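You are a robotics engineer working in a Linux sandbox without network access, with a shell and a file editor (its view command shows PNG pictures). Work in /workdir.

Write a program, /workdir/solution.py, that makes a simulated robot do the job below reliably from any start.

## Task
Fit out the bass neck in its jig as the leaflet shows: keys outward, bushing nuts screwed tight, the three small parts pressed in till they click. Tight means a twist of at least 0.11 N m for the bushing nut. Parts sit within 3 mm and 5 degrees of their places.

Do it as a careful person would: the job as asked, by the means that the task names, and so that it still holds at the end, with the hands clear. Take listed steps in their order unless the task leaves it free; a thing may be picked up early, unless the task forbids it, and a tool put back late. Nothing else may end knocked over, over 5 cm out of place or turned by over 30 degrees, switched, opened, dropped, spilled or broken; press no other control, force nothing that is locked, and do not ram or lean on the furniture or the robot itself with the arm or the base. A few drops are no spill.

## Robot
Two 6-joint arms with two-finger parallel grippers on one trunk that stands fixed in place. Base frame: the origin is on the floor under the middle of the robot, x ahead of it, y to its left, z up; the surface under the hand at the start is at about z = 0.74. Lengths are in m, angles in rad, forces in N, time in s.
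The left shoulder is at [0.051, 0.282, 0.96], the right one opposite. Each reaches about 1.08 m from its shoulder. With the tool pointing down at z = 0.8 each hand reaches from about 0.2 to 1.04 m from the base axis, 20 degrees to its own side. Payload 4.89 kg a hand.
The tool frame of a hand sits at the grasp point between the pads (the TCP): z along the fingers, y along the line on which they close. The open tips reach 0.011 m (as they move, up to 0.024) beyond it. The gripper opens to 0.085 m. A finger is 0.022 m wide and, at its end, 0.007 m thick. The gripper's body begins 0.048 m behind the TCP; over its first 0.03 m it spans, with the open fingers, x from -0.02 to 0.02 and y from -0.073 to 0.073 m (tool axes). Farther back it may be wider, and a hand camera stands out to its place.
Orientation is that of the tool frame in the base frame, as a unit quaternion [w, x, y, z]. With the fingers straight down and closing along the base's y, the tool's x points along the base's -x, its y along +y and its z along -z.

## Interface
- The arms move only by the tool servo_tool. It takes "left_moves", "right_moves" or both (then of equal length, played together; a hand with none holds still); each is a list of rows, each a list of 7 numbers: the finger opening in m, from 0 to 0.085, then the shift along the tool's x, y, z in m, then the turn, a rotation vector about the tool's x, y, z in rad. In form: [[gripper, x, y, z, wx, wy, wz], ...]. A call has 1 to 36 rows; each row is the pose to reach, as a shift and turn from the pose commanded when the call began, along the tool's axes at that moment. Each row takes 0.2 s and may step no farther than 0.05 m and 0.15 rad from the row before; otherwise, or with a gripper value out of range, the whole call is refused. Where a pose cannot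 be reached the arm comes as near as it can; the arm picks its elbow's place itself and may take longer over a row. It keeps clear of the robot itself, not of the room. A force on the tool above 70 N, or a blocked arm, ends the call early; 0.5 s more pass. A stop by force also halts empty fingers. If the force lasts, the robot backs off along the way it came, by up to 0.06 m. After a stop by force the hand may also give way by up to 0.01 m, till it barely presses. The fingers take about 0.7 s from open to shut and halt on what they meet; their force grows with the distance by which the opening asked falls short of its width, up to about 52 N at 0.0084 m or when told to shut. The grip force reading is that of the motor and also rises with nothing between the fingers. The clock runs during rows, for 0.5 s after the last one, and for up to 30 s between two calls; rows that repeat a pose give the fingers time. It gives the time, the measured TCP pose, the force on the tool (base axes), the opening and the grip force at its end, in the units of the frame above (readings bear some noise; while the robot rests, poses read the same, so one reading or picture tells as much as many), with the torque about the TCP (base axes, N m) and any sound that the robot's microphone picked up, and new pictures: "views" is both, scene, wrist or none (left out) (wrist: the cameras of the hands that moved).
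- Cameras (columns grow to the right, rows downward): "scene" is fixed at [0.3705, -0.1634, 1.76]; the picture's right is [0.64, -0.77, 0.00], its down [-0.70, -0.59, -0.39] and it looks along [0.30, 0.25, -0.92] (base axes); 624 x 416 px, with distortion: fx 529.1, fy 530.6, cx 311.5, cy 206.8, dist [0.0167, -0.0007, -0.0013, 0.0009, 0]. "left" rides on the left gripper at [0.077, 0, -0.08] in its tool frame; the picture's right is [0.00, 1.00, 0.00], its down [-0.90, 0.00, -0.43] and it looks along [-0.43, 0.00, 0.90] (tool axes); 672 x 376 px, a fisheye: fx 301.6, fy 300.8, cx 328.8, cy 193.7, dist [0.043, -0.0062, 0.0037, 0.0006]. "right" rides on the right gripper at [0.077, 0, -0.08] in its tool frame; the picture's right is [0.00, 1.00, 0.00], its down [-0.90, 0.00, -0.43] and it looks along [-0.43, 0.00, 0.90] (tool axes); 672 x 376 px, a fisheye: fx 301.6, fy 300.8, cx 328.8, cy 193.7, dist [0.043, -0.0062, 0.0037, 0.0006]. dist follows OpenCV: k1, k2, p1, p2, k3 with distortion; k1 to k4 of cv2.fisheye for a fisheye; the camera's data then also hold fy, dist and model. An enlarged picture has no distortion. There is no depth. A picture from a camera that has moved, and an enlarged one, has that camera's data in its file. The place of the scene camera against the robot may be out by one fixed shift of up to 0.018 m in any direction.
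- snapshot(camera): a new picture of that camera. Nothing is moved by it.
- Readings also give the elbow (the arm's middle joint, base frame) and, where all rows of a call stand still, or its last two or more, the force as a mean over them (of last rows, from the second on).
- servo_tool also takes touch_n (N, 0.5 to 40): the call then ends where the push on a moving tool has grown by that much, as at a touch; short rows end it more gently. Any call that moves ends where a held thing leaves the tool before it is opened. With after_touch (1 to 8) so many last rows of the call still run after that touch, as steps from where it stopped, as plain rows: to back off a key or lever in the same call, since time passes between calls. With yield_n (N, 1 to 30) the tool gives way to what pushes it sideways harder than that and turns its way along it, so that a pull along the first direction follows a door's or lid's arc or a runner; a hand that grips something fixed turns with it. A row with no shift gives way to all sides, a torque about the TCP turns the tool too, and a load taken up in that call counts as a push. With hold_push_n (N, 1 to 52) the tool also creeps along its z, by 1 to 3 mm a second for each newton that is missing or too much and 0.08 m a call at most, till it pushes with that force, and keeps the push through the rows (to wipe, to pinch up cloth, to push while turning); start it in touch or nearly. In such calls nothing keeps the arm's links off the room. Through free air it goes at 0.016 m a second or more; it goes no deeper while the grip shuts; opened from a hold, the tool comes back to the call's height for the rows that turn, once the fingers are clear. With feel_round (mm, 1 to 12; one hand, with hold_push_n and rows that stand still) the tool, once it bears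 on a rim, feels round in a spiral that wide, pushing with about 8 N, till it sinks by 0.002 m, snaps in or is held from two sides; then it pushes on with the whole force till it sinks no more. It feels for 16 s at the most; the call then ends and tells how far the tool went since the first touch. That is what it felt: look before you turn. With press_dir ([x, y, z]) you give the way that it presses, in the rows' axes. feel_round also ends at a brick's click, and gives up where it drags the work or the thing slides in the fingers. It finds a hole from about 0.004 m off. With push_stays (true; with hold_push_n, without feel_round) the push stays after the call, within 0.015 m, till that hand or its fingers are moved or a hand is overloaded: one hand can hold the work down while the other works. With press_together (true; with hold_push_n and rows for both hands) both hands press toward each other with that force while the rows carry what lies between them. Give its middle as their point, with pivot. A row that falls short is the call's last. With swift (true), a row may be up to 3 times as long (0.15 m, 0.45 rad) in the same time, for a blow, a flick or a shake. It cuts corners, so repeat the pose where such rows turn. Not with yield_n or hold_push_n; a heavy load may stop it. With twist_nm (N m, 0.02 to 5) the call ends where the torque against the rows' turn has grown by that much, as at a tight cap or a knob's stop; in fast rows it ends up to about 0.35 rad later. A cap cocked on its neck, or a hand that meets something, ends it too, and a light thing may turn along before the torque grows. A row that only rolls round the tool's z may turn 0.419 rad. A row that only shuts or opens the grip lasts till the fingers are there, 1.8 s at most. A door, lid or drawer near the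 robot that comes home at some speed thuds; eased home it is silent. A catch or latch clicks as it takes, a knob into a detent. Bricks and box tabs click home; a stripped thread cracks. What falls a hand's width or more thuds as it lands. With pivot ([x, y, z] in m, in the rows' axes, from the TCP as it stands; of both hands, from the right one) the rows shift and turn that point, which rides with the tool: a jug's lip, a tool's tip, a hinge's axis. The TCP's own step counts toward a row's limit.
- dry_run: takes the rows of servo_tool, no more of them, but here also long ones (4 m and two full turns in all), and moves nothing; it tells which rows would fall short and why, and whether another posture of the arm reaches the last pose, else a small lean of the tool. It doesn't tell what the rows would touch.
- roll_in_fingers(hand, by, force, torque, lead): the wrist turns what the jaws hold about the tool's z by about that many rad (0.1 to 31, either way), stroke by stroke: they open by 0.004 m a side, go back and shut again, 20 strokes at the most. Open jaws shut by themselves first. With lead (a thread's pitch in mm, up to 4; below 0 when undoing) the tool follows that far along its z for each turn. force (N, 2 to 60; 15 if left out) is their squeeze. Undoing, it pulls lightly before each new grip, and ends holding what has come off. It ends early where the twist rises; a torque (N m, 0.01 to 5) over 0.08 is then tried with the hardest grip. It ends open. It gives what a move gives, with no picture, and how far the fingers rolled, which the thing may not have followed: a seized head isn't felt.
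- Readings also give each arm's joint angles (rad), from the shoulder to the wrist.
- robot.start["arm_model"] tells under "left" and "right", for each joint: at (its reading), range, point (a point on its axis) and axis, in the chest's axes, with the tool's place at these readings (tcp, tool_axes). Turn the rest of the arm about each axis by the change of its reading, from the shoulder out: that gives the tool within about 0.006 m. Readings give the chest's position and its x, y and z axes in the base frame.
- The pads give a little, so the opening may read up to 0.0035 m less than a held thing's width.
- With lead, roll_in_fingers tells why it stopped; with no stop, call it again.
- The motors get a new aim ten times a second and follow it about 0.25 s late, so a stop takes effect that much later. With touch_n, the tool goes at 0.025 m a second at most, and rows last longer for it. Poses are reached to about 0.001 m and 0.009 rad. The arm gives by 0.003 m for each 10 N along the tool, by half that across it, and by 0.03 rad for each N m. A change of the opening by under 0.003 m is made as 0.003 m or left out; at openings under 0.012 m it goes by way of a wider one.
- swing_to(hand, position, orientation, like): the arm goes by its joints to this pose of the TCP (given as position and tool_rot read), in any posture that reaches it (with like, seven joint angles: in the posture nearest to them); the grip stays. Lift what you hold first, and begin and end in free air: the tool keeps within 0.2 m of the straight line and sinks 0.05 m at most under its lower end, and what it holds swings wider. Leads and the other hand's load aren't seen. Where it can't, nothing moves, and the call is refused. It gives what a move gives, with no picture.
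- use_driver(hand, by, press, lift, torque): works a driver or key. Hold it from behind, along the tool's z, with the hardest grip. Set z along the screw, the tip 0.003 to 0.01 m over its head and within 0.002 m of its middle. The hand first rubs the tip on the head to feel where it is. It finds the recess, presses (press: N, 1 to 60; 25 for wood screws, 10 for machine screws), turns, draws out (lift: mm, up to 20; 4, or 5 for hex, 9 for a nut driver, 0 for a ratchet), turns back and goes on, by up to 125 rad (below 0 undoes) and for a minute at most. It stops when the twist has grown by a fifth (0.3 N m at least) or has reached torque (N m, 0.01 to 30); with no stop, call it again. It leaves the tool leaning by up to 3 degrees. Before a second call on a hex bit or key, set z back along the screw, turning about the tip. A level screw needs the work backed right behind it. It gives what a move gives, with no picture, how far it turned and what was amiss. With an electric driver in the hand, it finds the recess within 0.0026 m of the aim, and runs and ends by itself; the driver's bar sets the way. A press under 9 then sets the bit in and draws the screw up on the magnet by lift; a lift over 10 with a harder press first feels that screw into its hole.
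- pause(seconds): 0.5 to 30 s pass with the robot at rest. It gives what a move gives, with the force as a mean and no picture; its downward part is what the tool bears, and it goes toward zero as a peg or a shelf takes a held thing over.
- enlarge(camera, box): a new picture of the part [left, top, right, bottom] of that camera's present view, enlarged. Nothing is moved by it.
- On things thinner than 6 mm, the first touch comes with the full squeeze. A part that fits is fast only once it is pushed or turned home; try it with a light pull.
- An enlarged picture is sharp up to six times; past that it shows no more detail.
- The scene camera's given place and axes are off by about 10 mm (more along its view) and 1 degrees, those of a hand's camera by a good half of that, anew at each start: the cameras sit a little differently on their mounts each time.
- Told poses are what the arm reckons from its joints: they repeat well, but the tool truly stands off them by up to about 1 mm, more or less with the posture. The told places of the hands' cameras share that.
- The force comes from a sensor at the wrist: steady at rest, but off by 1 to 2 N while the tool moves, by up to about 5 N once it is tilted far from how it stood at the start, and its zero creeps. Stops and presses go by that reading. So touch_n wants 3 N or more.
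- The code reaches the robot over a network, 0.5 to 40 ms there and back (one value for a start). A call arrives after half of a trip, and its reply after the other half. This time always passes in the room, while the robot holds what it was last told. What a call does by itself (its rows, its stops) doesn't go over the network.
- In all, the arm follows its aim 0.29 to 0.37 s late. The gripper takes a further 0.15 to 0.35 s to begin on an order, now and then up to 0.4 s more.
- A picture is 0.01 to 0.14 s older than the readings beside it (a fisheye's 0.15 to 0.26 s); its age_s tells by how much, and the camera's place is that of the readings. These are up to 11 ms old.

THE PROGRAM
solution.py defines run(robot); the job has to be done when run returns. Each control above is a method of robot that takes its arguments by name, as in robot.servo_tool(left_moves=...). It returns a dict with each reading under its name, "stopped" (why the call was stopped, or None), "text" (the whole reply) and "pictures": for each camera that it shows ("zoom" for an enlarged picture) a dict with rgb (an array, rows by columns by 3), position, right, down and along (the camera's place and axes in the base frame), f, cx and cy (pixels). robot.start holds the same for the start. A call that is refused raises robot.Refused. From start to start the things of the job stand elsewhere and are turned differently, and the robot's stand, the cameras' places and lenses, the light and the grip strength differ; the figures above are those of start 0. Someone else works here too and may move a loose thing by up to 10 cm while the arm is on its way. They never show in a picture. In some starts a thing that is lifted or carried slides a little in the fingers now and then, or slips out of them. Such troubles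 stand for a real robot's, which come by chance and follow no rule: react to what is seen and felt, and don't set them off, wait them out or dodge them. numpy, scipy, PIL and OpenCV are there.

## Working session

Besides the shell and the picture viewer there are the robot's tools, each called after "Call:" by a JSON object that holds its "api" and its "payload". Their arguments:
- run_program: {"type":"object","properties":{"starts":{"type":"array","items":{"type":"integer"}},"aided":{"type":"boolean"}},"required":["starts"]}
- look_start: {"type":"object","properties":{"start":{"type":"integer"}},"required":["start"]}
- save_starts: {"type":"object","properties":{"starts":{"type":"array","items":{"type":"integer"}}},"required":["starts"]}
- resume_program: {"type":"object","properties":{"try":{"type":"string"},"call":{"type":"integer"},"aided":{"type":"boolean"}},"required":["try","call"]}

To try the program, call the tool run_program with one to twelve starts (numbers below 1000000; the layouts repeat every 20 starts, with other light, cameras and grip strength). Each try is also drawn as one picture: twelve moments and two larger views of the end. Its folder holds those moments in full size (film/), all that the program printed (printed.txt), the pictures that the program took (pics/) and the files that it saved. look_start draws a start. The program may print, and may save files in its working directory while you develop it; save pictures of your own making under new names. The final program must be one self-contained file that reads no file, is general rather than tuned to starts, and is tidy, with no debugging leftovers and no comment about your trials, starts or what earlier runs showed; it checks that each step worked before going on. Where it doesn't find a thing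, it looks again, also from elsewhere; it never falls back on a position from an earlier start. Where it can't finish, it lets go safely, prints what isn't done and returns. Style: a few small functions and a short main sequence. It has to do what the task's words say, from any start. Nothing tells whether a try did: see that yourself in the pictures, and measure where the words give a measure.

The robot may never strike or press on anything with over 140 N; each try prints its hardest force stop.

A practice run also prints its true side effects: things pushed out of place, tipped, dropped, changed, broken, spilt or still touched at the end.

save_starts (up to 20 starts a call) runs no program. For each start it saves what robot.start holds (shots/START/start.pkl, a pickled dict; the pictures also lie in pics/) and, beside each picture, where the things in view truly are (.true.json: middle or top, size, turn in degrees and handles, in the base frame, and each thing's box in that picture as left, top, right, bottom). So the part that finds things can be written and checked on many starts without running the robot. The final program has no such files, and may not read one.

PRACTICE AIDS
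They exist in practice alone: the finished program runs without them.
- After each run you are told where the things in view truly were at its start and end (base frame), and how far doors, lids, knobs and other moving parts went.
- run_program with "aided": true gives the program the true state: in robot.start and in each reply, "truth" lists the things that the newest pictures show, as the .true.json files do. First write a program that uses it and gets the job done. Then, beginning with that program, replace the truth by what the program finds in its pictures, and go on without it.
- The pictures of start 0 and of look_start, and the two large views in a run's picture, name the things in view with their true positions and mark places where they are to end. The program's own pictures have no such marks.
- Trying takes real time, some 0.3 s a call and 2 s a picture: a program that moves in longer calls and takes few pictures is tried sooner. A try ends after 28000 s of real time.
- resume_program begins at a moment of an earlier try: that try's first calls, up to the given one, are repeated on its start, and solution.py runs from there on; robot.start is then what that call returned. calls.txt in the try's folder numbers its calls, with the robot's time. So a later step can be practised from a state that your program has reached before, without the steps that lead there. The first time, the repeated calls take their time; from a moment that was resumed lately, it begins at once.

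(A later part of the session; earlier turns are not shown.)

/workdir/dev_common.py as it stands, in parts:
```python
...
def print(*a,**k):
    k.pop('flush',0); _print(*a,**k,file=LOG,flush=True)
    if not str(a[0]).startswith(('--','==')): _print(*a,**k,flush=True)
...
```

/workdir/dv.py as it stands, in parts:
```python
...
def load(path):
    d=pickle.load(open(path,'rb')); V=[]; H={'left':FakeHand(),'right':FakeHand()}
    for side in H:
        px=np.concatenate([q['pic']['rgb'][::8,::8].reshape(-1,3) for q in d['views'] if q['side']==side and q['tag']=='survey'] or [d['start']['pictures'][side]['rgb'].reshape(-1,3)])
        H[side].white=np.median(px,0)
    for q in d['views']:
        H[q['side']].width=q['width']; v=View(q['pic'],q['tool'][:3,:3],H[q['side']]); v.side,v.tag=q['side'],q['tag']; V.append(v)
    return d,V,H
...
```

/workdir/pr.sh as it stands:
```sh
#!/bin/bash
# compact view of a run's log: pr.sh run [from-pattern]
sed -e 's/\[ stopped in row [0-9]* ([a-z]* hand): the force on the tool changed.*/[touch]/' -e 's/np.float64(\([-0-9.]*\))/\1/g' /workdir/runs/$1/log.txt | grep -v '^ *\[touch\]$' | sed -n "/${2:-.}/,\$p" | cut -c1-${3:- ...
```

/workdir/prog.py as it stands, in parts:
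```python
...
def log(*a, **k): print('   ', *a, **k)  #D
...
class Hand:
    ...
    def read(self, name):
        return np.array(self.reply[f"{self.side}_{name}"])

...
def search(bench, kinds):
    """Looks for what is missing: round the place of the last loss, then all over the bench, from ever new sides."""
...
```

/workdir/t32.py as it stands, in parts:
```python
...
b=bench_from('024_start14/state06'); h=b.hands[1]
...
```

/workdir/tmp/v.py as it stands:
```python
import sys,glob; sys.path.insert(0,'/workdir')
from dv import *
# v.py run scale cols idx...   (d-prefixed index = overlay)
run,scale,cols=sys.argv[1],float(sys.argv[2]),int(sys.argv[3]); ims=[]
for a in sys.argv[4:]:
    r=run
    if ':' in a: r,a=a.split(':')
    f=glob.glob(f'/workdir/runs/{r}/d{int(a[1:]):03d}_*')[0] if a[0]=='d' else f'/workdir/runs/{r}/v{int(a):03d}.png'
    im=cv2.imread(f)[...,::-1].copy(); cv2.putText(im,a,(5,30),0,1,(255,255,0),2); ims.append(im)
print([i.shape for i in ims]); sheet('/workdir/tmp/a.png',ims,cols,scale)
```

```bash
cd /workdir && ./pr.sh 033_start101 "== state 12" 190 | grep -v "spot\|  head " | sed -n '1,75p'; grep -h "grip " runs/02[4-8]*/log.txt | grep "of 6.0\|of 11\.\|of 22.0" | head -40
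```

```text
== state 12 at call 702, real 1106 s, cpu 70 s, sim 1295.3
    
-- step 9 string nut
    survey 4 [167]
    examine 1.31 ('string nut', '[422.  200.9 740.1] yaw 119.8 tilt 0.4') [171, 172]
    examine 1.27 ('string nut', '[422.  200.8 739.3] yaw 119.8 tilt 0.5') [173, 174]
    merit -0.18 of 8
    pick left string nut 175 e 0.91 [-0.6 -0.4  0. ] yaw -150
      down False [ 0.  -0.2  0.2]
      grip 6.0 of 6.0 37.0 [-1.4 -0.3  0.4] [ 0.  -0.2  0.2]
    sight 176 [0.46 0.6  0.59 0.56] [1.  0.1 0. ] [ -0.9 -11.   -0. ]    base [ 0.9 -0.3  0. ] 0.80
    rim [ 0.1 -0.1 -0.4] [-0.9 -1.   0.7]
    sight 177 [0.66 0.66 0.66 0.66] [ 0.7 -0.  -0. ] [ 1.5  6.8 -0. ]    base [ 1.  -0.5  0. ] 0.78
      [ stopped in row 3 (left hand): the held thing left the tool; the commanded pose is now the measured one | heard  ]
Trouble: the string nut has slipped out
== state 13 at call 748, real 1176 s, cpu 72 s, sim 1371.3
    
-- step 9 string nut
    survey 4 [178]
    examine 0.77 ('string nut', '[661.1  86.9 798.7] yaw 157.0 tilt 98.5') [182, 183]
    examine 1.08 ('string nut', '[616.3 -26.9 799.9] yaw -100.3 tilt 88.1') [184, 185]
    examine 1.08 ('string nut', '[616.3 -27.  799.8] yaw -100.2 tilt 88.5') [186, 187]
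    merit 3.68 of 100
    pick right string nut 188 e 0.78 [-0.2  0.6  0. ] yaw 80
      down False [-0.1  0.1 -3.3]
      grip 44.4 of 42.8 36.4 [-1.  -0.6  4.8] [-0.2  0.1 -1.3]
    merit 4.21 of 66
    set down [471.6 -48.2 740.8] yaw -90.3 tilt 16.5 [-0.5 -0.1  0.4] yaw 90 pitch -62
    examine 1.23 ('string nut', '[471.4 -48.  739.3] yaw -86.9 tilt 0.1') [190, 191]
    merit -0.01 of 8
    pick right string nut 192 e 0.90 [ 0.2 -0.4  0. ] yaw 3
      down False [ 0.1 -0.5  0.8]
      grip 6.0 of 6.0 37.0 [-0.1  0.2  0. ] [-0.  -0.5  0.8]
    sight 193 [0.51 0.51 0.52 0.43] [-0.2 -0.  -0. ] [ -0.3 -10.5  -0. ]    base [ 0.  -0.3  0. ] 0.70
    rim [ 0.1 -0.4 -0.2] [0.1 0.3 0.1]
    sight 194 [0.55 0.55 0.48 0.5 ] [ 0.5 -0.   0. ] [-3.6  1.7 -0. ]    base [-0.1 -0.4  0. ] 0.73
    in [ 0.  -0.4  6.4] [-0.4  0.5  0.7]
    sight 195 [0.55 0.54 0.52 0.46] [-0.7 -0.3  0. ] [ 0.8 -4.2 -0. ]    base [ 0.2 -0.4  0. ] 0.61
    in [-0.1 -0.4  6.5] [0.3 0.2 0.6]
    sight 196 [0.6  0.6  0.6  0.56] [ 0.2 -0.1 -0. ] [ 7.   6.2 -0. ]    base [-0.6 -0.6  0. ] 0.77
      [ None | heard snap ]
    in [ 0.6 -0.1 -0.3] [-1.2 -1.7  7.1]
    inspect 197 [ 0.1 -0.6  0.3] yaw 0.1 tilt 0.4 0.89
== state 14 at call 858, real 1366 s, cpu 85 s, sim None
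    
-- step 10 truss rod cover
    examine 1.42 ('truss rod cover', '[750.9 206.1 740.8] yaw -13.4 tilt 0.6') [198, 199]
    merit -0.24 of 1
    pick left truss rod cover 200 e 0.85 [-0.3 -0.3  0. ] yaw -13
      down False [0.4 0.4 0.2]
      grip 0.0 of 22.0 31.3 [-1.2 -0.9  0. ] [0.4 0.4 0.2]
Trouble: the truss rod cover is not in the hand
== state 15 at call 877, real 1397 s, cpu 86 s, sim 1626.5
    
-- step 10 truss rod cover
    survey 4 [201]
    examine 1.42 ('truss rod cover', '[740.6 178.9 740.3] yaw -21.0 tilt 0.5') [205, 206]
    examine 1.43 ('truss rod cover', '[740.6 178.8 740.4] yaw -20.9 tilt 1.0') [207, 208]
    merit -0.24 of 3
    pick left truss rod cover 209 e 0.85 [-0.4  0.1  0. ] yaw -21
      down False [-0.2  0.1  0.3]
      grip 3.6 of 22.0 34.4 [-3.   2.2 15.9] [1.  0.7 8.4]
Trouble: the truss rod cover sits askew in the fingers
    merit 4.05 of 89
    set down [422.4 149.7 740. ] yaw -30.0 tilt 0.3 [ 0.5 -1.1  0.8] yaw -30 pitch 0
== state 16 at call 921, real 1459 s, cpu 87 s, sim 1698.1
    
-- step 10 truss rod cover
    examine 0.48 ('truss rod cover', '[422.  156.5 740.2] yaw -20.5 tilt 2.1') [211, 212]
    survey 4 [213]
    examine 0.47 ('truss rod cover', '[422.6 155.7 740.1] yaw -19.3 tilt 1.6') [217, 218]
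    examine 0.58 ('truss rod cover', '[543.4  74.4 763.3] yaw -162.3 tilt 3.7') [219, 220]
    examine 0.57 ('truss rod cover', '[534.4 131.3 771.7] yaw 2.7 tilt 175.1') [221, 222]
    examine 0.35 ('truss rod cover', '[595.3  15.5 786.1] yaw 94.9 tilt 2.5') [223, 224]
    survey 28 [225]
      grip 6.0 of 6.0 26.6 [0.4 1.5 1.3] [-0.4  0.3 -0.2]
      grip 22.1 of 22.0 28.1 [-0.9 -1.1  1.8] [0.3 0.1 0.3]
      grip 6.0 of 6.0 49.2 [ 0.7  0.4 -0.7] [ 0.  -0.1  0. ]
      grip 22.0 of 22.0 50.1 [-1.2  0.6  0.8] [-0.1  0.4 -0.1]
      grip 10.9 of 11.1 41.4 [-1.3 -0.8  0.3] [ 0.2 -0.2  0.5]
      grip 6.0 of 6.0 40.3 [-0.7 -1.1 -0.6] [ 0.  -0.3 -0.4]
      grip 6.0 of 6.0 40.3 [-1.2 -0.7  0.4] [-0.2  0.1 -0.8]
      grip 21.9 of 22.0 42.0 [-1.4 -0.9 -0.2] [ 0.1 -0.2  0.2]
      grip 6.1 of 6.0 24.6 [-0.2  0.7  0.3] [0.3 0.1 0.7]
      grip 22.1 of 22.0 25.4 [-0.5  0.7 -0.2] [-0.  -0.2 -0.4]
      grip 6.1 of 6.0 38.4 [ 1.  -0.2 -1.1] [-0.3  0.3 -0.1]
      grip 6.1 of 6.0 38.2 [ 0.2 -0.4 -0.1] [-0.5 -0.1  0.6]
      grip 22.1 of 22.0 39.9 [ 0.5 -1.1  0.4] [0.5 0.  0.5]
      grip 6.0 of 6.0 22.5 [-0.9 -0.5 -0.3] [-0.1 -0.5 -0.4]
      grip 22.1 of 22.0 23.6 [ 1.2 -0.2 -0.4] [ 0.1  0.  -0.1]
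      grip 5.9 of 6.0 33.6 [1.  0.3 0.2] [-0.4 -0.   0.6]
      grip 22.0 of 22.0 34.6 [-0.3  0.  -1. ] [-0.   0.3  0.4]
      grip 6.1 of 6.0 34.5 [ 0.   0.3 -1.3] [ 0.  -0.3  0.8]
      grip 3.6 of 22.0 31.7 [-0.5 -0.9 13.3] [1.4 0.6 8.7]
      grip 22.0 of 22.0 35.3 [-0.3 -0.8  1.8] [0.4 0.4 0.3]
      grip 6.0 of 6.0 40.2 [-0.8 -1.5 -0.3] [-0.5 -0.3  0.4]
      grip 22.0 of 22.0 41.4 [-0.7 -1.6 -0.1] [ 0.  -0.3 -0. ]
      grip 6.0 of 6.0 27.1 [1.  0.  0.1] [-0.4 -0.3 -0. ]
      grip 22.1 of 22.0 27.6 [-0.6  0.6  0.8] [-0.  -0.3  0.1]
```

```bash
cd /workdir && ./pr.sh 033_start119 "-- step 4" 190 | grep -v "spot\|  head \|examine 0.[0-5]" | cut -c1-170 | sed -n '1,200p'
```

```text
-- step 4 bass neck
    survey 4 [159]
    examine 1.34 ('truss rod cover', '[548.1 -18.4 752.4] yaw -87.4 tilt 0.4') [173, 174]
    merit -0.03 of 48
    pick right truss rod cover 175 e 0.88 [-0.1  0.3  0. ] yaw 3
      down False [-0.3 -0.1  0.2]
      grip 34.1 of 34.2 41.8 [0.8 0.1 0.3] [-0.3 -0.1  0.3]
    merit 4.26 of 88
    set down [424.  -48.9 740. ] yaw -60.0 tilt 0.0 [-0.1 -0.5  0.4] yaw 30 pitch 0
    survey 4 [177]
    examine 0.65 ('bushing nut', '[618.8   6.6 751.7] yaw 174.3 tilt 107.3') [181, 182]
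Trouble: the jig is not ready for the neck
== state 5 at call 637, real 1344 s, cpu 253 s, sim 1516.6
    
-- step 4 bass neck
    survey 4 [189]
    examine 0.82 ('bushing nut', '[607.5   5.9 746.1] yaw -7.5 tilt 60.0') [193, 194]
    neck 0.85 [696.2 -45.5 740.5] yaw -90.7 tilt 0.3 [197, 198, 199]
    merit -0.18 of 16
    pick right bass neck 200 e 0.76 [-0.4 -0.3 -0. ] yaw 89
      down False [ 0.1 -0.  -0.2]
      grip 46.4 of 46.3 41.9 [1.7 0.1 0.3] [-0.  -0.  -0.1]
    sight 201 [0.78 0.79 0.54 0.69] [-1.2  0.5 -1. ] [ 2.7 -6.8 -1.1]    base [0.  0.7 0. ] 0.71
      load [ 0.3  0.5 -3.5] [-0.06  0.07  0.04]
    sight 202 [0.77 0.77 0.41 0.68] [ 0.7 -0.4 -0.5] [ 6.6 -0.9 -0.1]    base [0.  0.7 0. ] 0.69
    neck in [-0.1  0.   0.9] [ 0.3  0.1 -1.6] [-0.01  0.04  0.01]
    neck 0.82 [564.4 102.6 772.9] yaw -90.4 tilt 0.7 [203, 204, 205]
== state 6 at call 716, real 1497 s, cpu 272 s, sim None
    
-- step 5 bushing nut
    examine 0.84 ('bushing nut', '[607.4   6.2 746.5] yaw -13.9 tilt 60.1') [208, 209]
    merit -0.20 of 24
    pick left bushing nut 210 e 0.54 [ 0.1  0.2 -0. ] yaw -9
      down False [ 0.1  0.  -0.5]
      [ stopped in row 2 (left hand): the force on the tool passed its limit at 70 N (the readings are from after the stop); the commanded pose is now the mea | heard  ]
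      grip 16.1 of 20.4 41.7 [-0.9 -0.4  1.9] [ 0.2 -0.3  1.2]
    merit 4.15 of 88
    set down [367.8  55.2 747.2] yaw -34.8 tilt 60.1 [ 0.5  0.2 -0.5] yaw -30 pitch 0
    examine 1.20 ('bushing nut', '[693.  213.4 740.6] yaw 39.3 tilt 0.9') [212, 213]
    merit -0.11 of 138
    pick left bushing nut 214 e 0.78 [-0.2  0.3 -0. ] yaw 9
      down False [0.2 0.4 0.3]
      grip 16.1 of 16.0 42.0 [-0.2 -0.2  0.2] [0.2 0.4 0.3]
    sight 215 [0.64 0.52 0.64 0.63] [-0.1  0.3 -0. ] [-2.4  4.   7.1]    base [ 0.8 -0.2  0. ] 0.62
    rim [-0.3 -0.5  0.6] [-0.2  0.1  0.5]
    sight 216 [0.71 0.68 0.71 0.57] [-0.7 -0.3  0. ] [-1.1 -4.5 -4.4]    base [ 0.6 -0.5  0. ] 0.58
    in [-0.4 -0.3  5.4] [-2.9  0.8  9.2]
    inspect 217 [-0.3 -0.4  6.3] yaw 0.1 tilt 2.2 0.74
== state 7 at call 780, real 1609 s, cpu 279 s, sim None
    
-- step 6 bushing nut
    examine 1.20 ('bushing nut', '[399.  165.  739.7] yaw 30.6 tilt 0.9') [218, 219]
    merit -0.01 of 121
    pick left bushing nut 220 e 0.78 [ 1.  -0.5  0. ] yaw 1
      down False [0.1 0.4 0.4]
      grip 16.1 of 16.0 41.4 [-0.1 -0.4 -0.1] [0.1 0.4 0.4]
    sight 221 [0.66 0.66 0.65 0.48] [ 0.8  0.1 -0. ] [-0.1 -8.9  5.8]    base [ 0.5 -0.4  0. ] 0.60
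    rim [ 0.5 -0.1 -0.1] [0.1 0.  0.4]
    sight 222 [0.7  0.69 0.7  0.7 ] [-0.  -0.1  0. ] [-0.2 -2.8 -3.9]    base [ 0.4 -0.5  0. ] 0.60
    in [-0.4 -0.2  5.1] [ 0.4 -2.5  6.7]
    inspect 223 [-0.3  0.1  6.1] yaw -0.7 tilt 1.0 0.76
== state 8 at call 825, real 1681 s, cpu 280 s, sim None
    
-- step 7 bushing nut
    examine 1.05 ('bushing nut', '[740.9  72.7 740.1] yaw 38.6 tilt 0.5') [224, 225]
    merit -0.10 of 132
    pick left bushing nut 226 e 0.80 [0.1 0.  0. ] yaw 9
      down False [ 0.4  0.1 -0. ]
      grip 16.1 of 16.0 41.5 [ 0.1 -0.5 -0.2] [ 0.4  0.1 -0. ]
    sight 227 [0.47 0.61 0.69 0.67] [ 1.2  0.2 -0. ] [-4.5  6.  -2.6]    base [ 0.8 -0.5  0. ] 0.70
    rim [-0.5 -0.1  1.2] [ 0.2 -0.4  0.6]
    sight 228 [0.71 0.71 0.52 0.72] [-1.3 -0.3  0. ] [  2.1 -14.5  -6.5]    base [ 0.6 -0.7  0. ] 0.68
    in [-0.2  0.3  5.2] [-3.8 -1.   9.1]
    inspect 229 [-0.3  0.   6.8] yaw -0.5 tilt 2.6 0.76
== state 9 at call 873, real 1754 s, cpu 281 s, sim None
    
-- step 8 bushing nut
    examine 0.66 ('bushing nut', '[378.5  56.4 746.3] yaw -130.9 tilt 53.3') [230, 231]
    survey 4 [232]
    examine 0.66 ('bushing nut', '[368.2  43.7 752.8] yaw 50.7 tilt 106.6') [236, 237]
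Trouble: no loose bushing nut is found
== state 10 at call 912, real 1855 s, cpu 308 s, sim 2036.4
    
-- step 8 bushing nut
    survey 4 [244]
    examine 0.81 ('bushing nut', '[369.3  54.7 745.7] yaw -34.6 tilt 60.1') [248, 249]
    examine 0.67 ('bushing nut', '[368.1  43.9 752.7] yaw 49.4 tilt 106.6') [250, 251]
    survey 4 [252]
    examine 0.78 ('bushing nut', '[369.1  54.6 746.5] yaw -33.8 tilt 60.2') [256, 257]
    examine 0.64 ('bushing nut', '[373.4  49.8 740.1] yaw 177.9 tilt 3.1') [258, 259]
    survey 4 [260]
    examine 0.64 ('bushing nut', '[367.9  44.  752.7] yaw 49.1 tilt 107.6') [264, 265]
Trouble: no loose bushing nut is found
== state 11 at call 983, real 2032 s, cpu 357 s, sim 2214.0
    
-- step 8 bushing nut
    survey 4 [272]
    examine 0.80 ('bushing nut', '[369.1  54.4 746.1] yaw -33.3 tilt 60.3') [278, 279]
    examine 0.79 ('bushing nut', '[369.3  54.4 746. ] yaw -33.5 tilt 60.2') [280, 281]
    merit 4.00 of 78
    pick left bushing nut 282 e 0.48 [ 0.2  0.1 -0. ] yaw -34
      down True [-0.1  0.  -1.1]
      grip 20.5 of 21.9 20.2 [ 1.2 -2.3  0. ] [-0.  -0.1  0.2]
      [ stopped in row 4 (left hand): the held thing left the tool; the commanded pose is now the measured one | heard  ]
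Trouble: the bushing nut has slipped out
== state 12 at call 1021, real 2109 s, cpu 375 s, sim 2300.1
    
-- step 8 bushing nut
    survey 4 [283]
    examine 0.93 ('bushing nut', '[364.   37.9 753.2] yaw -17.4 tilt 108.7') [287, 288]
    examine 0.95 ('bushing nut', '[364.2  37.8 752.7] yaw -17.5 tilt 110.1') [289, 290]
    merit 3.42 of 98
    pick right bushing nut 291 e 0.68 [-0.8 -0.4  0. ] yaw 162
      down True [ 0.1 -0.4 -1.7]
      grip 20.5 of 21.9 19.0 [ 2.8 -0.3  0.4] [ 0.3 -0.3 -0.6]
    merit 4.31 of 67
    set down [375.1  54.5 742.7] yaw -119.8 tilt 23.1 [ 0.  -0.1 -1.7] yaw 60 pitch -62
    examine 1.22 ('bushing nut', '[375.7  54.5 740.3] yaw -171.6 tilt 0.9') [293, 294]
    merit -0.00 of 110
    pick left bushing nut 295 e 0.73 [ 0.2 -0.   0. ] yaw -22
      down False [-0.1 -0.   0.4]
      grip 16.1 of 16.0 42.1 [-0.3 -0.4 -0.4] [-0.1 -0.   0.3]
    sight 296 [0.66 0.5  0.66 0.66] [0.  0.1 0. ] [-4.2  0.7  1.5]    base [ 0.5 -0.3  0. ] 0.71
    rim [-0.2  0.1  0.2] [0.  0.  0.1]
    sight 297 [0.7  0.7  0.55 0.7 ] [-0.   0.1 -0. ] [-0.3 -2.2 -2.4]    base [ 0.6 -0.9 -0. ] 0.60
    in [-0.2  0.3  5. ] [-2.7  1.   9.4]
    inspect 298 [0.2 0.2 6.2] yaw -1.1 tilt 2.0 0.75
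== state 13 at call 1114, real 2259 s, cpu 381 s, sim None
    
-- step 9 string nut
    examine 1.23 ('string nut', '[634.5 305.3 754.2] yaw -87.1 tilt 95.1') [299, 300]
    merit -0.25 of 36
    pick left string nut 301 e 0.66 [-0.2 -0.1  0. ] yaw 31
      down False [0.5 0.1 0.4]
      grip 11.2 of 11.5 41.7 [-0.3 -0.1 -0.1] [0.4 0.1 0.4]
    merit 2.11 of 88
    set down [373.6 257.4 753.4] yaw -118.0 tilt 95.1 [ 1.   0.3 -4. ] yaw 0 pitch 0
    examine 1.27 ('string nut', '[375.1 257.4 742.6] yaw -90.4 tilt 89.1') [303, 304]
    merit 3.60 of 38
    pick left string nut 305 e 0.80 [0.  0.2 0. ] yaw 89
      down False [ 0.1  0.3 -2. ]
      grip 42.9 of 42.8 24.4 [-0.5  0.3  5.5] [ 0.2 -0.1 -0.4]
    merit 4.34 of 62
    set down [341.4 251.1 743.2] yaw 150.1 tilt 17.1 [-0.5 -0.4  0.5] yaw -30 pitch -62
    examine 1.36 ('string nut', '[341.4 250.3 740. ] yaw 150.5 tilt 0.9') [307, 308]
    merit -0.05 of 4
    pick left string nut 309 e 0.92 [0.1 0.2 0. ] yaw 60
      down False [-0.2 -0.   0.3]
      grip 5.9 of 6.0 40.7 [ 0.1  0.4 -0.2] [-0.3 -0.   0.3]
    sight 310 [0.53 0.52 0.53 0.49] [0.9 0.2 0. ] [-3.4  6.1  0. ]    base [ 1.  -0.2  0. ] 0.71
      [ stopped in row 2 (left hand): the held thing left the tool; the commanded pose is now the measured one | heard  ]
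Trouble: the string nut has slipped out
== state 14 at call 1202, real 2383 s, cpu 384 s, sim 2620.2
    
-- step 9 string nut
    survey 4 [311]
    examine 1.22 ('string nut', '[581.5  36.9 790.1] yaw -57.0 tilt 91.2') [315, 316]
    examine 1.20 ('string nut', '[581.6  37.  789.6] yaw -56.9 tilt 90.1') [317, 318]
    merit -0.02 of 68
    pick right string nut 319 e 0.87 [0.2 0.2 0. ] yaw 33
      down False [-0.2 -0.  -0.3]
      grip 10.8 of 11.0 41.9 [0.3 0.3 0. ] [-0.2 -0.  -0.3]
    merit 4.14 of 90
    set down [370.9  56.7 743.1] yaw -60.1 tilt 90.1 [-1.9 -0.5 -0.5] yaw 30 pitch 0
    examine 1.26 ('string nut', '[369.   56.2 743.1] yaw -60.0 tilt 92.6') [321, 322]
    merit 3.56 of 88
    pick right string nut 323 e 0.76 [-0.4 -0.2  0. ] yaw 120
      down True [-0.4  0.1 -2. ]
      grip 42.9 of 42.8 25.2 [ 1.4  0.1 -0.3] [-0.2  0.3  0.6]
    merit 4.32 of 57
    set down [374.6  53.6 742.2] yaw -120.2 tilt 20.6 [ 0.4 -0.2 -0.3] yaw 60 pitch -62
    examine 1.36 ('string nut', '[375.4  54.1 740. ] yaw 59.7 tilt 0.3') [325, 326]
    merit -0.01 of 6
    pick left string nut 327 e 0.92 [ 0.5 -0.4  0. ] yaw -30
      down False [ 0.3  0.3 -0.7]
      grip 5.9 of 6.0 40.3 [ 0.4  0.8 -0.1] [ 0.3  0.3 -0.7]
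      [ stopped in row 6 (left hand): the held thing left the tool; the commanded pose is now the measured one | heard  ]
Trouble: the string nut has slipped out
== state 15 at call 1304, real 2546 s, cpu 394 s, sim 2839.0
    
-- step 9 string nut
    survey 4 [328]
    examine 1.38 ('string nut', '[422.3  36.6 740.3] yaw -118.2 tilt 0.3') [332, 333]
    examine 1.32 ('string nut', '[422.5  36.5 739.9] yaw -118.2 tilt 0.2') [334, 335]
    merit -0.01 of 6
    pick left string nut 336 e 0.92 [-0.1 -0.2  0. ] yaw -28
      down False [ 0.5  0.1 -0.2]
      grip 5.9 of 6.0 39.8 [0.4 0.2 0.5] [ 0.4  0.1 -0.2]
      [ stopped in row 7 (left hand): the held thing left the tool; the commanded pose is now the measured one | heard  ]
Trouble: the string nut has slipped out
== state 16 at call 1341, real 2591 s, cpu 396 s, sim 2899.1
    
-- step 9 string nut
    survey 4 [337]
    examine 0.72 ('string nut', '[551.7 -46.  808.5] yaw 153.9 tilt 95.1') [343, 344]
    examine 0.65 ('string nut', '[615.7  94.8 784.3] yaw 129.6 tilt 99.6') [347, 348]
    examine 0.87 ('string nut', '[552.   -1.5 795.9] yaw 86.7 tilt 3.9') [349, 350]
    examine 0.72 ('string nut', '[542.4   0.8 792.4] yaw -94.5 tilt 2.8') [351, 352]
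Trouble: no loose string nut is found
== state 17 at call 1396, real 2730 s, cpu 434 s, sim 3060.6
```

```bash
cd /workdir && cat > t46.py <<'E'
import pickle,glob,sys,numpy as np,re
np.set_printoptions(suppress=True,precision=2,linewidth=170)
for p in sorted(sum((glob.glob(f'runs/{g}/state00.pkl') for g in sys.argv[1:]),[])):
    d=pickle.load(open(p,'rb')); log=open(p.replace('state00.pkl','log.txt')).read()
    if 'resumed' in log: continue
    for h in d['hands']:
        low=re.findall(r'pick '+h['side']+r'.*\n(?:.*\[ stop.*\n)*\s+down (True|False) \[(.*)\]',log)
        low=[(a[0],float(b.split()[-1])) for a,b in low if a=='True' or float(b.split()[-1])<-1.5]
        print(p.split('/')[1],h['side'][0],'world',h['world'][:3,3]*1e3,'mount',h['mount']*1e3,'off',np.mean(h['offsets'],0)*1e3,low[:5])
E
python3 t46.py '02[4-9]*' '03*'
```

```text
024_start11 l world [ 2.78 -0.65  0.1 ] mount [ 2.1  -2.93 -0.6   1.57 -1.19 -6.84] off [-1.29  0.38 -0.14] [('T', -1.7)]
024_start11 r world [0.   0.   1.37] mount [ 4.71  0.55  1.19 10.27  4.98  5.2 ] off [ 1.12  0.47 -1.02] [('T', -0.7), ('T', -0.2)]
024_start12 l world [-2.53 -1.06  0.04] mount [-6.4  -3.76  5.14  4.2  -2.6  11.7 ] off [ 1.64  0.44 -0.19] [('T', 0.1), ('T', -0.7), ('T', -1.2)]
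024_start12 r world [0.   0.   0.93] mount [-3.17 -4.85  3.3  -3.53  7.42  8.17] off [-0.76 -1.17 -1.13] []
024_start14 l world [-0.4   3.61  0.45] mount [ 5.83  0.89  1.47 -7.01  3.56 -2.63] off [-0.23 -1.47 -0.21] []
024_start14 r world [0.   0.   1.63] mount [ 4.94 -2.68  5.23  7.32 -8.33 -1.25] off [-0.66  1.11 -1.09] []
024_start19 l world [0.22 1.84 0.26] mount [ -4.3    1.66  -7.89   3.59 -12.59   9.22] off [-0.02 -1.28 -0.28] [('T', -1.5), ('T', 25.3), ('T', 15.1), ('T', -1.6)]
024_start19 r world [0.   0.   0.88] mount [ -4.27   3.57  -0.94 -10.84  -4.92   6.82] off [-0.64  0.81 -0.95] []
024_start3 l world [-0.86  2.16  0.76] mount [ -3.01  -1.39   1.39 -11.02  -0.08  -0.34] off [ 0.53 -1.27 -0.16] [('T', 0.4)]
024_start3 r world [0.   0.   1.15] mount [ 0.07  3.46 -2.57 10.99  3.94  1.86] off [-0.96  0.59 -0.98] [('T', -2.0)]
024_start5 l world [-0.77 -2.69  0.26] mount [ 3.92 -3.5   0.5   3.44  1.91  1.06] off [ 0.84  1.66 -0.15] []
024_start5 r world [0.  0.  0.9] mount [-1.14  1.98  9.41 -6.85  1.38  0.75] off [ 0.51 -1.46 -1.29] []
026_start14 l world [-0.4   3.61  0.45] mount [ 5.83  0.89  1.47 -7.01  3.56 -2.63] off [-0.22 -1.5  -0.22] []
026_start14 r world [0.   0.   1.63] mount [ 4.94 -2.68  5.23  7.32 -8.33 -1.25] off [-0.69  1.1  -1.12] []
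027_start46 l world [-0.74  3.33  0.36] mount [  1.02  -2.87  13.1    6.03  -1.25 -13.52] off [ 0.14 -1.8  -0.22] [('T', -1.7), ('F', -1.8)]
027_start46 r world [0.   0.   1.42] mount [-0.47  1.33  5.13 -8.67 12.75 -2.09] off [-1.12  1.17 -1.33] []
027_start47 l world [-1.63 -2.91 -0.36] mount [-2.9  -1.56 -0.27 -4.27 -9.91 -5.88] off [ 1.27  0.7  -0.15] [('T', -1.4), ('T', -1.6), ('T', -2.1)]
027_start47 r world [0.   0.   1.55] mount [ 5.4  -3.23 -6.76  1.   -4.58 10.98] off [-0.34 -1.07 -0.99] []
027_start48 l world [ 1.25 -3.33  0.27] mount [  0.52  -3.7   -5.07   0.96   8.89 -14.  ] off [ 0.03  1.74 -0.23] []
027_start48 r world [0.   0.   1.06] mount [-0.26  4.01 -1.48  5.65 -8.97 13.12] off [ 1.02 -1.1  -1.23] [('T', -1.8)]
027_start49 l world [ 0.57 -3.17 10.4 ] mount [-9.91  1.4  26.39 -1.46 -0.27 -0.31] off [ 0.2   1.72 -0.22] []
027_start49 r world [0.   0.   0.68] mount [ -1.01   7.17   4.14  -2.95 -10.12  -1.21] off [ 0.91 -1.15 -1.24] []
027_start50 l world [-2.38  1.58  0.1 ] mount [ 3.98  2.42 10.08 -3.39  6.03  7.73] off [ 1.01 -1.24 -0.18] []
027_start50 r world [0.   0.   1.22] mount [-2.16 10.35 -1.56  6.39 -1.68  1.91] off [-1.23  0.29 -1.07] []
027_start53 l world [-0.12  2.03  0.3 ] mount [ 0.77 -0.66  8.78 -5.6   0.83  2.73] off [-0.29 -1.33 -0.15] [('T', -1.7), ('F', -1.9)]
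027_start53 r world [0.   0.   1.27] mount [  6.82  -3.29  -0.76 -11.21  -2.27   4.22] off [-0.49  0.99 -0.99] []
028_start55 l world [ 3.57 -0.01  0.05] mount [ 5.12 -0.37 -0.28 11.99 -2.74 -2.92] off [-1.88 -0.07 -0.23] [('T', -0.7), ('T', -0.9), ('T', -1.6)]
028_start55 r world [0.  0.  1.9] mount [-10.47  -3.73  11.82   3.78 -10.96   6.26] off [ 1.16  1.22 -1.34] [('F', -2.0)]
028_start57 l world [-3.3  -0.25 -0.05] mount [ -4.23   3.14   3.49  -2.8   -8.81 -10.14] off [ 1.73 -0.16 -0.16] []
028_start57 r world [0.   0.   1.84] mount [ 6.24  0.18  4.04 -1.55  5.82 -3.81] off [-1.17 -0.9  -1.28] [('T', -0.7), ('F', -1.8)]
028_start69 l world [-1.57  3.34 -0.14] mount [  3.12   2.98  -8.18   0.08 -10.39  -3.02] off [ 0.16 -1.45 -0.15] []
028_start69 r world [0.   0.   1.04] mount [  5.89  -1.82  -5.97   1.31   1.59 -13.05] off [-0.87  0.82 -1.05] []
028_start70 l world [-2.24 -0.37  0.33] mount [-1.3  -0.54 -1.58 -2.22  1.68  1.92] off [ 1.49  0.11 -0.14] []
028_start70 r world [0.   0.   1.29] mount [-4.92 -0.7   2.28  1.26  0.84 -0.88] off [-0.76 -0.9  -1.01] []
033_start101 l world [-1.78 -3.6   1.16] mount [  5.8    4.15 -16.13  -1.13  -1.69  -8.87] off [ 2.83  0.92 -2.62] [('F', -4.1)]
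033_start101 r world [0.   0.   0.98] mount [ 8.74  4.14 -2.56 10.01  8.11 -4.62] off [-0.44 -1.53 -1.33] [('F', -3.3)]
033_start119 l world [ 2.73 -1.84  0.06] mount [ 3.24 -1.91  2.18 -3.41  0.05 -2.76] off [-0.85  1.54 -0.2 ] [('T', -1.1), ('F', -2.0)]
033_start119 r world [0.   0.   2.06] mount [ 4.67  3.14 -0.72 -3.08 -8.29  0.53] off [ 1.49 -0.48 -1.24] [('T', -1.7), ('T', -2.0)]
```

```bash
cd /workdir && python3 - <<'E'
import pickle,numpy as np
np.set_printoptions(suppress=True,precision=1,linewidth=200)
for r in ('033_start101','033_start119'):
    d=pickle.load(open(f'runs/{r}/state00.pkl','rb'))
    for h in d['hands']:
        o=np.array(h['offsets'])*1e3; print(r,h['side'],len(o)); print(o[:24].T); print(np.median(o,0))
    for k in ('left','right'):
        p=d['start']['pictures'][k]; print(k,p['position'],d['start'][k+'_position'],d['start'][k+'_tool_rot'],p['along'])
E
```

```text
033_start101 left 45
[[ 3.2  3.1  1.3  2.7  2.3  0.6  0.4  2.   2.6  1.2  2.9  3.3  3.1  4.   4.   3.3  3.3  3.   3.1  3.2  3.4  4.2  4.   2.9]
 [ 1.2  0.7  2.   1.5 -0.6  0.3  0.2 -0.3  2.   2.1  0.8  0.4 -1.2  1.9  1.   0.7  1.   1.   0.8  0.8  1.1  0.9  0.8  1. ]
 [-3.  -3.  -2.7 -2.6 -2.6 -2.8 -2.7 -3.  -2.7 -3.1 -2.8 -3.  -1.5 -1.4 -2.2 -2.8 -2.8 -2.6 -2.8 -2.9 -3.  -2.2 -2.1 -2.8]]
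[ 2.9  0.9 -2.7]
033_start101 right 32
[[-0.2 -0.3 -0.8 -0.5 -0.3 -0.6 -0.3 -0.4 -0.5 -0.3 -0.6 -0.2 -0.4 -0.6 -0.5 -0.4 -0.5 -0.4 -0.4 -0.8 -0.5 -0.6 -0.3 -0.7]
 [-1.6 -1.5 -1.5 -1.4 -1.6 -1.7 -1.9 -1.6 -1.9 -1.7 -1.6 -1.3 -1.5 -1.5 -1.5 -1.4 -1.4 -1.3 -1.8 -1.4 -1.6 -1.7 -1.6 -1.8]
 [-1.3 -1.2 -1.4 -1.2 -1.3 -1.4 -1.4 -1.3 -1.3 -1.4 -1.4 -1.3 -0.9 -1.2 -1.4 -1.5 -1.3 -1.5 -1.4 -1.3 -1.6 -1.4 -1.4 -1.5]]
[-0.4 -1.6 -1.3]
left [0.5 0.2 1.1] [0.5307, 0.1803, 1.0385] [0.0, 0.002, 1.0, 0.001] [ 0.4  0.  -0.9]
right [ 0.5 -0.4  1.1] [0.5563, -0.3556, 1.0448] [0.0, 0.0, 1.0, 0.0] [ 0.4  0.  -0.9]
033_start119 left 84
[[-1.  -1.  -1.1 -0.5 -0.7 -1.  -0.9 -1.  -0.9 -1.1 -1.3 -1.  -1.  -1.  -0.8 -0.8 -0.9 -0.7 -0.9 -0.9 -0.7 -0.9 -0.9 -0.8]
 [ 1.3  1.3  1.7  1.8  1.5  1.6  1.8  1.3  1.9  1.5  1.5  1.3  1.4  1.7  1.4  1.7  1.3  1.5  1.6  1.6  1.4  1.4  1.4  1.9]
 [-0.4 -0.2 -0.2 -0.1 -0.1 -0.2 -0.1 -0.1 -0.1 -0.3 -0.4 -0.4 -0.4  0.1 -0.3 -0.3 -0.3 -0.2 -0.3 -0.3 -0.2 -0.2 -0.3 -0.2]]
[-0.8  1.5 -0.2]
033_start119 right 53
[[ 1.9  1.6  1.4  1.6  1.6  1.6  1.2  1.4  1.5  1.4  1.2  1.5  1.5  1.4  1.6  1.5  1.5  1.3  1.4  1.3  1.3  1.5  1.6  1.5]
 [-0.6 -0.5 -0.3 -0.  -0.4 -0.4 -0.4 -0.5 -0.4 -0.1 -0.4 -0.5 -0.7 -0.5 -0.7 -0.8 -0.7 -0.4 -0.4 -0.5 -0.6 -0.8 -0.5 -0.8]
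 [-1.3 -1.3 -1.3 -1.2 -1.4 -1.2 -1.5 -1.4 -1.2 -1.1 -1.2 -1.1 -1.  -1.1 -1.2 -1.1 -1.2 -1.2 -1.3 -1.1 -1.4 -1.1 -1.2 -1.3]]
[ 1.5 -0.5 -1.2]
left [0.6 0.3 1.1] [0.6363, 0.2741, 1.0226] [0.0, 0.001, 1.0, 0.0] [ 0.4 -0.  -0.9]
right [ 0.4 -0.2  1.2] [0.5132, -0.2256, 1.1004] [0.0, 0.0, 1.0, 0.0] [ 0.4  0.  -0.9]
```

```bash
cd /workdir && ./pr.sh 033_start119 "== state 17" 190 | grep -v "spot\|  head " | cut -c1-170 | sed -n '1,30p'; python3 tmp/v.py 033_start119 0.5 4 349 350 d309 d310 d327 d336 315 316
```

```text
== state 17 at call 1396, real 2730 s, cpu 434 s, sim 3060.6
    
-- step 9 string nut
    survey 4 [353]
    examine 0.69 ('string nut', '[607.7 112.3 790.6] yaw 17.7 tilt 132.4') [357, 358]
    examine 0.80 ('string nut', '[564.2 -79.8 798.7] yaw -90.8 tilt 113.7') [359, 360]
    examine 0.51 ('string nut', '[618.1 123.5 776.2] yaw -159.6 tilt 93.6') [361, 362]
    examine 0.75 ('string nut', '[648.2 132.7 782.9] yaw -74.5 tilt 154.4') [363, 364]
    examine 0.25 ('string nut', '[640.5 179.4 742.8] yaw -89.1 tilt 89.6') [365, 366]
    examine 0.98 ('string nut', '[580.1 -16.9 762.9] yaw -30.8 tilt 90.1') [367, 368]
    examine 1.09 ('string nut', '[582.2 -28.1 763.3] yaw -29.3 tilt 90.0') [369, 370]
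Trouble: the string nut cannot be gripped
== state 18 at call 1457, real 2874 s, cpu 472 s, sim 3235.5
    
-- step 9 string nut
    examine 0.97 ('string nut', '[581.3 -10.5 763.3] yaw -31.0 tilt 89.9') [371, 372]
Trouble: the string nut cannot be gripped
== state 19 at call 1465, real 2885 s, cpu 474 s, sim 3251.7
    
-- step 9 string nut
    examine 1.03 ('string nut', '[581.8 -29.3 763.7] yaw -28.9 tilt 89.6') [373, 374]
Trouble: the string nut cannot be gripped
== state 20 at call 1473, real 2897 s, cpu 476 s, sim 3267.9
    
-- step 9 string nut
    examine 1.01 ('string nut', '[581.5 -25.9 763.6] yaw -30.3 tilt 90.0') [375, 376]
Trouble: the string nut cannot be gripped
== state 21 at call 1481, real 2908 s, cpu 477 s, sim 3283.9
    
-- step 9 string nut
[(672, 672, 3), (672, 672, 3), (672, 672, 3), (672, 672, 3), (672, 672, 3), (672, 672, 3), (672, 672, 3), (672, 672, 3)]
```

View /workdir/tmp/a.png

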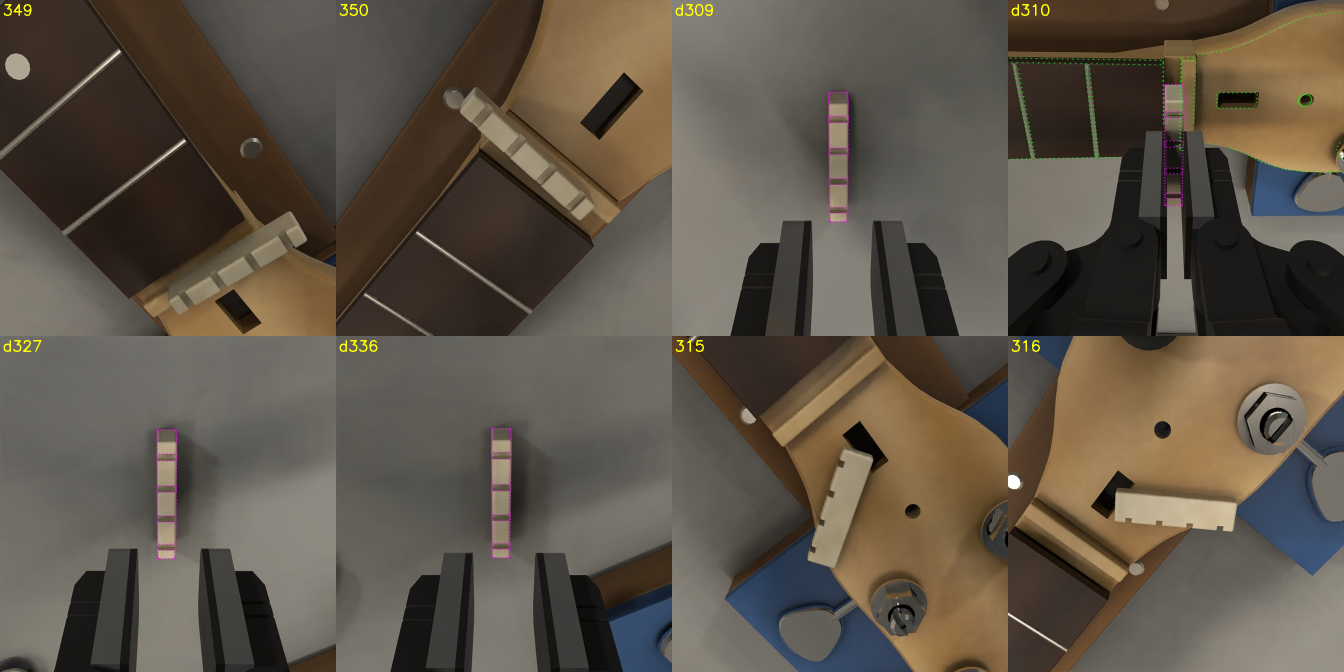

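```bash
cd /workdir && python3 - <<'E'
import glob,re,collections
P=collections.Counter(); S=collections.Counter(); per=collections.defaultdict(list)
for f in sorted(glob.glob('runs/02[2-9]*/log.txt')+glob.glob('runs/03*/log.txt')):
    L=open(f).read().splitlines(); cur=None; seq=''
    for l in L:
        m=re.match(r'\s+pick (\w+) ([a-z ]+) \d+',l)
        if m: cur=m.group(2); side=m.group(1)
        m=re.match(r'\s+grip ([\d.]+) of ([\d.]+)',l)
        if m and cur and float(m.group(1))>2: key=(cur,m.group(2) if m.group(2) in('6.0','9.5','16.0','22.0','15.9','46.3') else 'other'); P[key]+=1; seq+='.'
        if 'left the tool' in l and cur: S[key]+=1; seq=seq[:-1]+{'machine head':'H','bushing nut':'N','string nut':'S','truss rod cover':'C','string retainer':'R','bass neck':'K'}[cur]
    if re.search('[A-Z]',seq): print(f.split('/')[1],seq)
for k in sorted(P): print(k,P[k],S[k])
E
```

```text
023_start3 ....NK
024_start11 ...H.K.........R...
024_start14 .....K
024_start3 .H.H...K.N..........
024_start5 ..H.......................
027_start46 ...........S....
027_start47 ..H.....N........
027_start49 HH..........
027_start53 .........S.....
028_start70 .H..
029_start70 .HH.HH.HH..................H.
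030_start69 ....H.
033_start101 ...........S...
033_start119 ..........N....S..SS
('bass neck', '46.3') 10 0
('bass neck', 'other') 15 5
('bushing nut', '16.0') 71 3
('bushing nut', 'other') 21 2
('machine head', '9.5') 122 15
('machine head', 'other') 47 1
('string nut', '6.0') 22 5
('string nut', 'other') 22 1
('string retainer', '15.9') 17 1
('truss rod cover', '22.0') 17 0
('truss rod cover', 'other') 5 0
```

```bash
cd /workdir && cat t41.py t43.py t44.py; cat devrun.py; python3 - <<'E'
import pickle
R=pickle.load(open('/workdir/runs/033_start119/views.pkl','rb')); print(R[349]['truth'], R[349]['target'])
E
```

```text
from exd import *
cv2.setNumThreads(1)
KINDS={k.name:k for k in (JIG,BOARD,NECK,*PARTS)}
def bench_at(path):
    d=pickle.load(open(f'runs/{path}.pkl','rb')); b=Bench.__new__(Bench); b.hands=[]; b.ground=d['ground']; b.failed_at=[]; b.lost_at=d['lost_at']
    b.things=[Thing(KINDS[t[0]],t[1],t[2]) for t in d['things']]
    for q in d['hands']:
        h=Hand.__new__(Hand); h.__dict__.update(q); h.load=None; b.hands.append(h)
    return b
if __name__=='__main__':
  if sys.argv[1]=='a':
    b=bench_at('028_start69/state06')
    for idx in ((146,147),(182,183),(148,149),(150,151),(184,185)):
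        V=recorded('028_start69',idx); t0=time.time(); m,t=identify(b,V,[HEAD],V[0].target,True); print(idx,f'{m:.2f}',t and (pp(t.T),mm(t.middle)),f'{time.time()-t0:.0f}s',flush=True)
        if m>.7: print('   holds',[(round(o[0],2),o[1].side,mm(o[3]),round(o[5],2)) for o in ranked(hold_options(b,t))[:3]])
    b=bench_at('028_start69/state02'); V=recorded('028_start69',(88,89)); m,t=identify(b,V,[HEAD],V[0].target,True); print('twin',f'{m:.2f}',t and pp(t.T))
  else:
    for st,rng,P in (('028_start70/state02',range(85,89),(.562,-.145)),('028_start70/state02',range(89,117),(.562,-.145)),('028_start70/state02',range(117,145),(.562,-.145)),('028_start69/state02',range(84,88),(.484,.226)),('028_start69/state06',range(119,146),(.484,.226))):
        b=bench_at(st); V=recorded(st.split('/')[0],rng); middle=b.one(JIG).T[:3,3]+[-.03,-.14,.01]; half=np.array([.33,.53])
        if len(V)<9: middle=np.r_[b.lost_at[:2],middle[2]]; half=np.array([.18,.18])
        print(st,rng,mm(middle))
        for k,(near,apart) in enumerate(spots(b,V,middle,half)):
            if norm(near[:2]-P)<.045:
                t0=time.time(); m,t=identify(b,V,[HEAD],near); print('  ',k,mm(near[:2]-P),f'apart {apart:.2f} -> {m:.2f}',t and (pp(t.T),mm(t.middle)),f'{time.time()-t0:.0f}s',flush=True)
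                if m>.7: print('     holds',[(round(o[0],2),o[1].side,mm(o[3]),round(o[5],2)) for o in ranked(hold_options(b,t))[:3]])
import re,glob,collections,pickle,numpy as np,sys
T=collections.defaultdict(list); F=collections.defaultdict(list)
for f in sorted(glob.glob(f'runs/{sys.argv[1]}_*/log.txt')):
    try: R=pickle.load(open(f.replace('log.txt','views.pkl'),'rb'))
    except Exception: continue
    for l in open(f):
        if m:=re.search(r"examine ([\d.]+) \('([a-z ]+)', '\[(.*)\] yaw .* tilt ([\d.]+)'\) \[(.*)\]",l):
            p=np.array(m[3].split(),float)/1e3; idx=[int(x) for x in m[5].split(',')]
            if idx[-1]>=len(R) or not any(R[i].get('truth') for i in idx): continue
            tr=[t for i in idx for t in R[i]['truth'] or [] if t['name']==m[2]]
            ok=any(np.linalg.norm(np.array(t['centre'][:2])-p[:2])<(.045 if 'head' in m[2] else .015) for t in tr)
            (T if ok else F)[m[2]].append((float(m[1]),len(idx),round(float(m[4])),f.split('/')[1][:3]+f.split('/')[1][9:]+':'+str(idx[0])))
for k in T: print(k,len(T[k]),'true low',sorted(T[k])[:9],'\n    false',len(F[k]),sorted(F[k])[-6:])
from t41 import *
for a in sys.argv[1:]:
    st,i=a.split(':'); b=bench_at(st); run=st.split('/')[0]; i=int(i); b.things=[t for t in b.things if not(t.kind is HEAD and tilt_of(t.T)>.5)]
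    V=recorded(run,(i,i+1)); t0=time.time(); m,t=identify(b,V,[HEAD],V[0].target,True); print(a,f'{m:.2f}',t and (pp(t.T),mm(t.middle),f'e {evidence(V,HEAD.shape,t.T,b.solids(t.middle)):.2f}'),f'{time.time()-t0:.0f}s',flush=True)
    snap=[draw(v,[(HEAD.shape,t.T)]) for v in V]; sheet(f'tmp/h{i}.png',snap,2,.5)
"dev-only helpers for runs"
import pickle, numpy as np, cv2, time
class Counted:
    def __init__(s,robot): s.__dict__.update(r=robot,n=0,start=robot.start,Refused=robot.Refused,last=robot.start)
    def __getattr__(s,name):
        f=getattr(s.r,name)
        def g(**k):
            s.n+=1; s.last=f(**k); return s.last
        return g
[{'name': 'bass neck', 'centre': [0.562, -0.087, 0.785], 'size': [0.504, 0.081, 0.025], 'yaw': -90.0, 'tilt': 0, 'foot_top_z': [0.772, 0.797]}, {'name': 'machine head', 'centre': [0.515, 0.128, 0.784], 'size': [0.03, 0.072, 0.053], 'yaw': 90.0, 'tilt': 0, 'foot_top_z': [0.758, 0.811]}, {'name': 'machine head', 'centre': [0.611, 0.128, 0.784], 'size': [0.03, 0.072, 0.053], 'yaw': -90.0, 'tilt': 0, 'foot_top_z': [0.758, 0.811]}, {'name': 'machine head', 'centre': [0.611, 0.076, 0.784], 'size': [0.03, 0.072, 0.053], 'yaw': -90.0, 'tilt': 0, 'foot_top_z': [0.758, 0.811]}, {'name': 'machine head', 'centre': [0.514, 0.076, 0.784], 'size': [0.03, 0.072, 0.053], 'yaw': 91.0, 'tilt': 0, 'foot_top_z': [0.758, 0.811]}, {'name': 'bushing nut', 'centre': [0.538, 0.128, 0.795], 'size': [0.022, 0.022, 0.016], 'yaw': -120.0, 'tilt': 0, 'foot_top_z': [0.787, 0.802]}, {'name': 'bushing nut', 'centre': [0.588, 0.128, 0.795], 'size': [0.022, 0.022, 0.016], 'yaw': 60.0, 'tilt': 0, 'foot_top_z': [0.787, 0.802]}, {'name': 'bushing nut', 'centre': [0.537, 0.076, 0.795], 'size': [0.022, 0.022, 0.016], 'yaw': 119.0, 'tilt': 0, 'foot_top_z': [0.787, 0.802]},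 {'name': 'bushing nut', 'centre': [0.588, 0.076, 0.795], 'size': [0.022, 0.022, 0.016], 'yaw': 179.0, 'tilt': 0, 'foot_top_z': [0.787, 0.802]}, {'name': 'string nut', 'centre': [0.551, 0.0, 0.799], 'size': [0.006, 0.043, 0.011], 'yaw': -93.0, 'tilt': 0, 'foot_top_z': [0.793, 0.804]}, {'name': 'truss rod cover', 'centre': [0.422, -0.048, 0.744], 'size': [0.034, 0.022, 0.008], 'yaw': -60.0, 'tilt': 0, 'foot_top_z': [0.74, 0.748]}, {'name': 'string retainer', 'centre': [0.324, 0.141, 0.749], 'size': [0.016, 0.016, 0.019], 'yaw': 38.0, 'tilt': 0, 'foot_top_z': [0.74, 0.759]}, {'name': 'sticker roll', 'centre': [0.405, -0.74, 0.814], 'size': [0.051, 0.051, 0.024], 'yaw': -90.0, 'tilt': 0, 'foot_top_z': [0.802, 0.826]}, {'name': 'parts board', 'centre': [0.544, 0.248, 0.749], 'size': [0.104, 0.184, 0.019], 'yaw': -86.0, 'tilt': 0, 'foot_top_z': [0.74, 0.759]}, {'name': 'clothes brush', 'centre': [0.315, -0.725, 0.818], 'size': [0.112, 0.038, 0.032], 'yaw': -82.0, 'tilt': 0, 'foot_top_z': [0.802, 0.834]}, {'name': 'folded orange t-shirt', 'centre': [0.357, -0.727, 0.792], 'size': [0.189, 0.229, 0.021], 'yaw': -90.0, 'tilt': 0, 'foot_top_z': [0.782, 0.802]}] [ 0.56090188 -0.02096416  0.75      ]
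```

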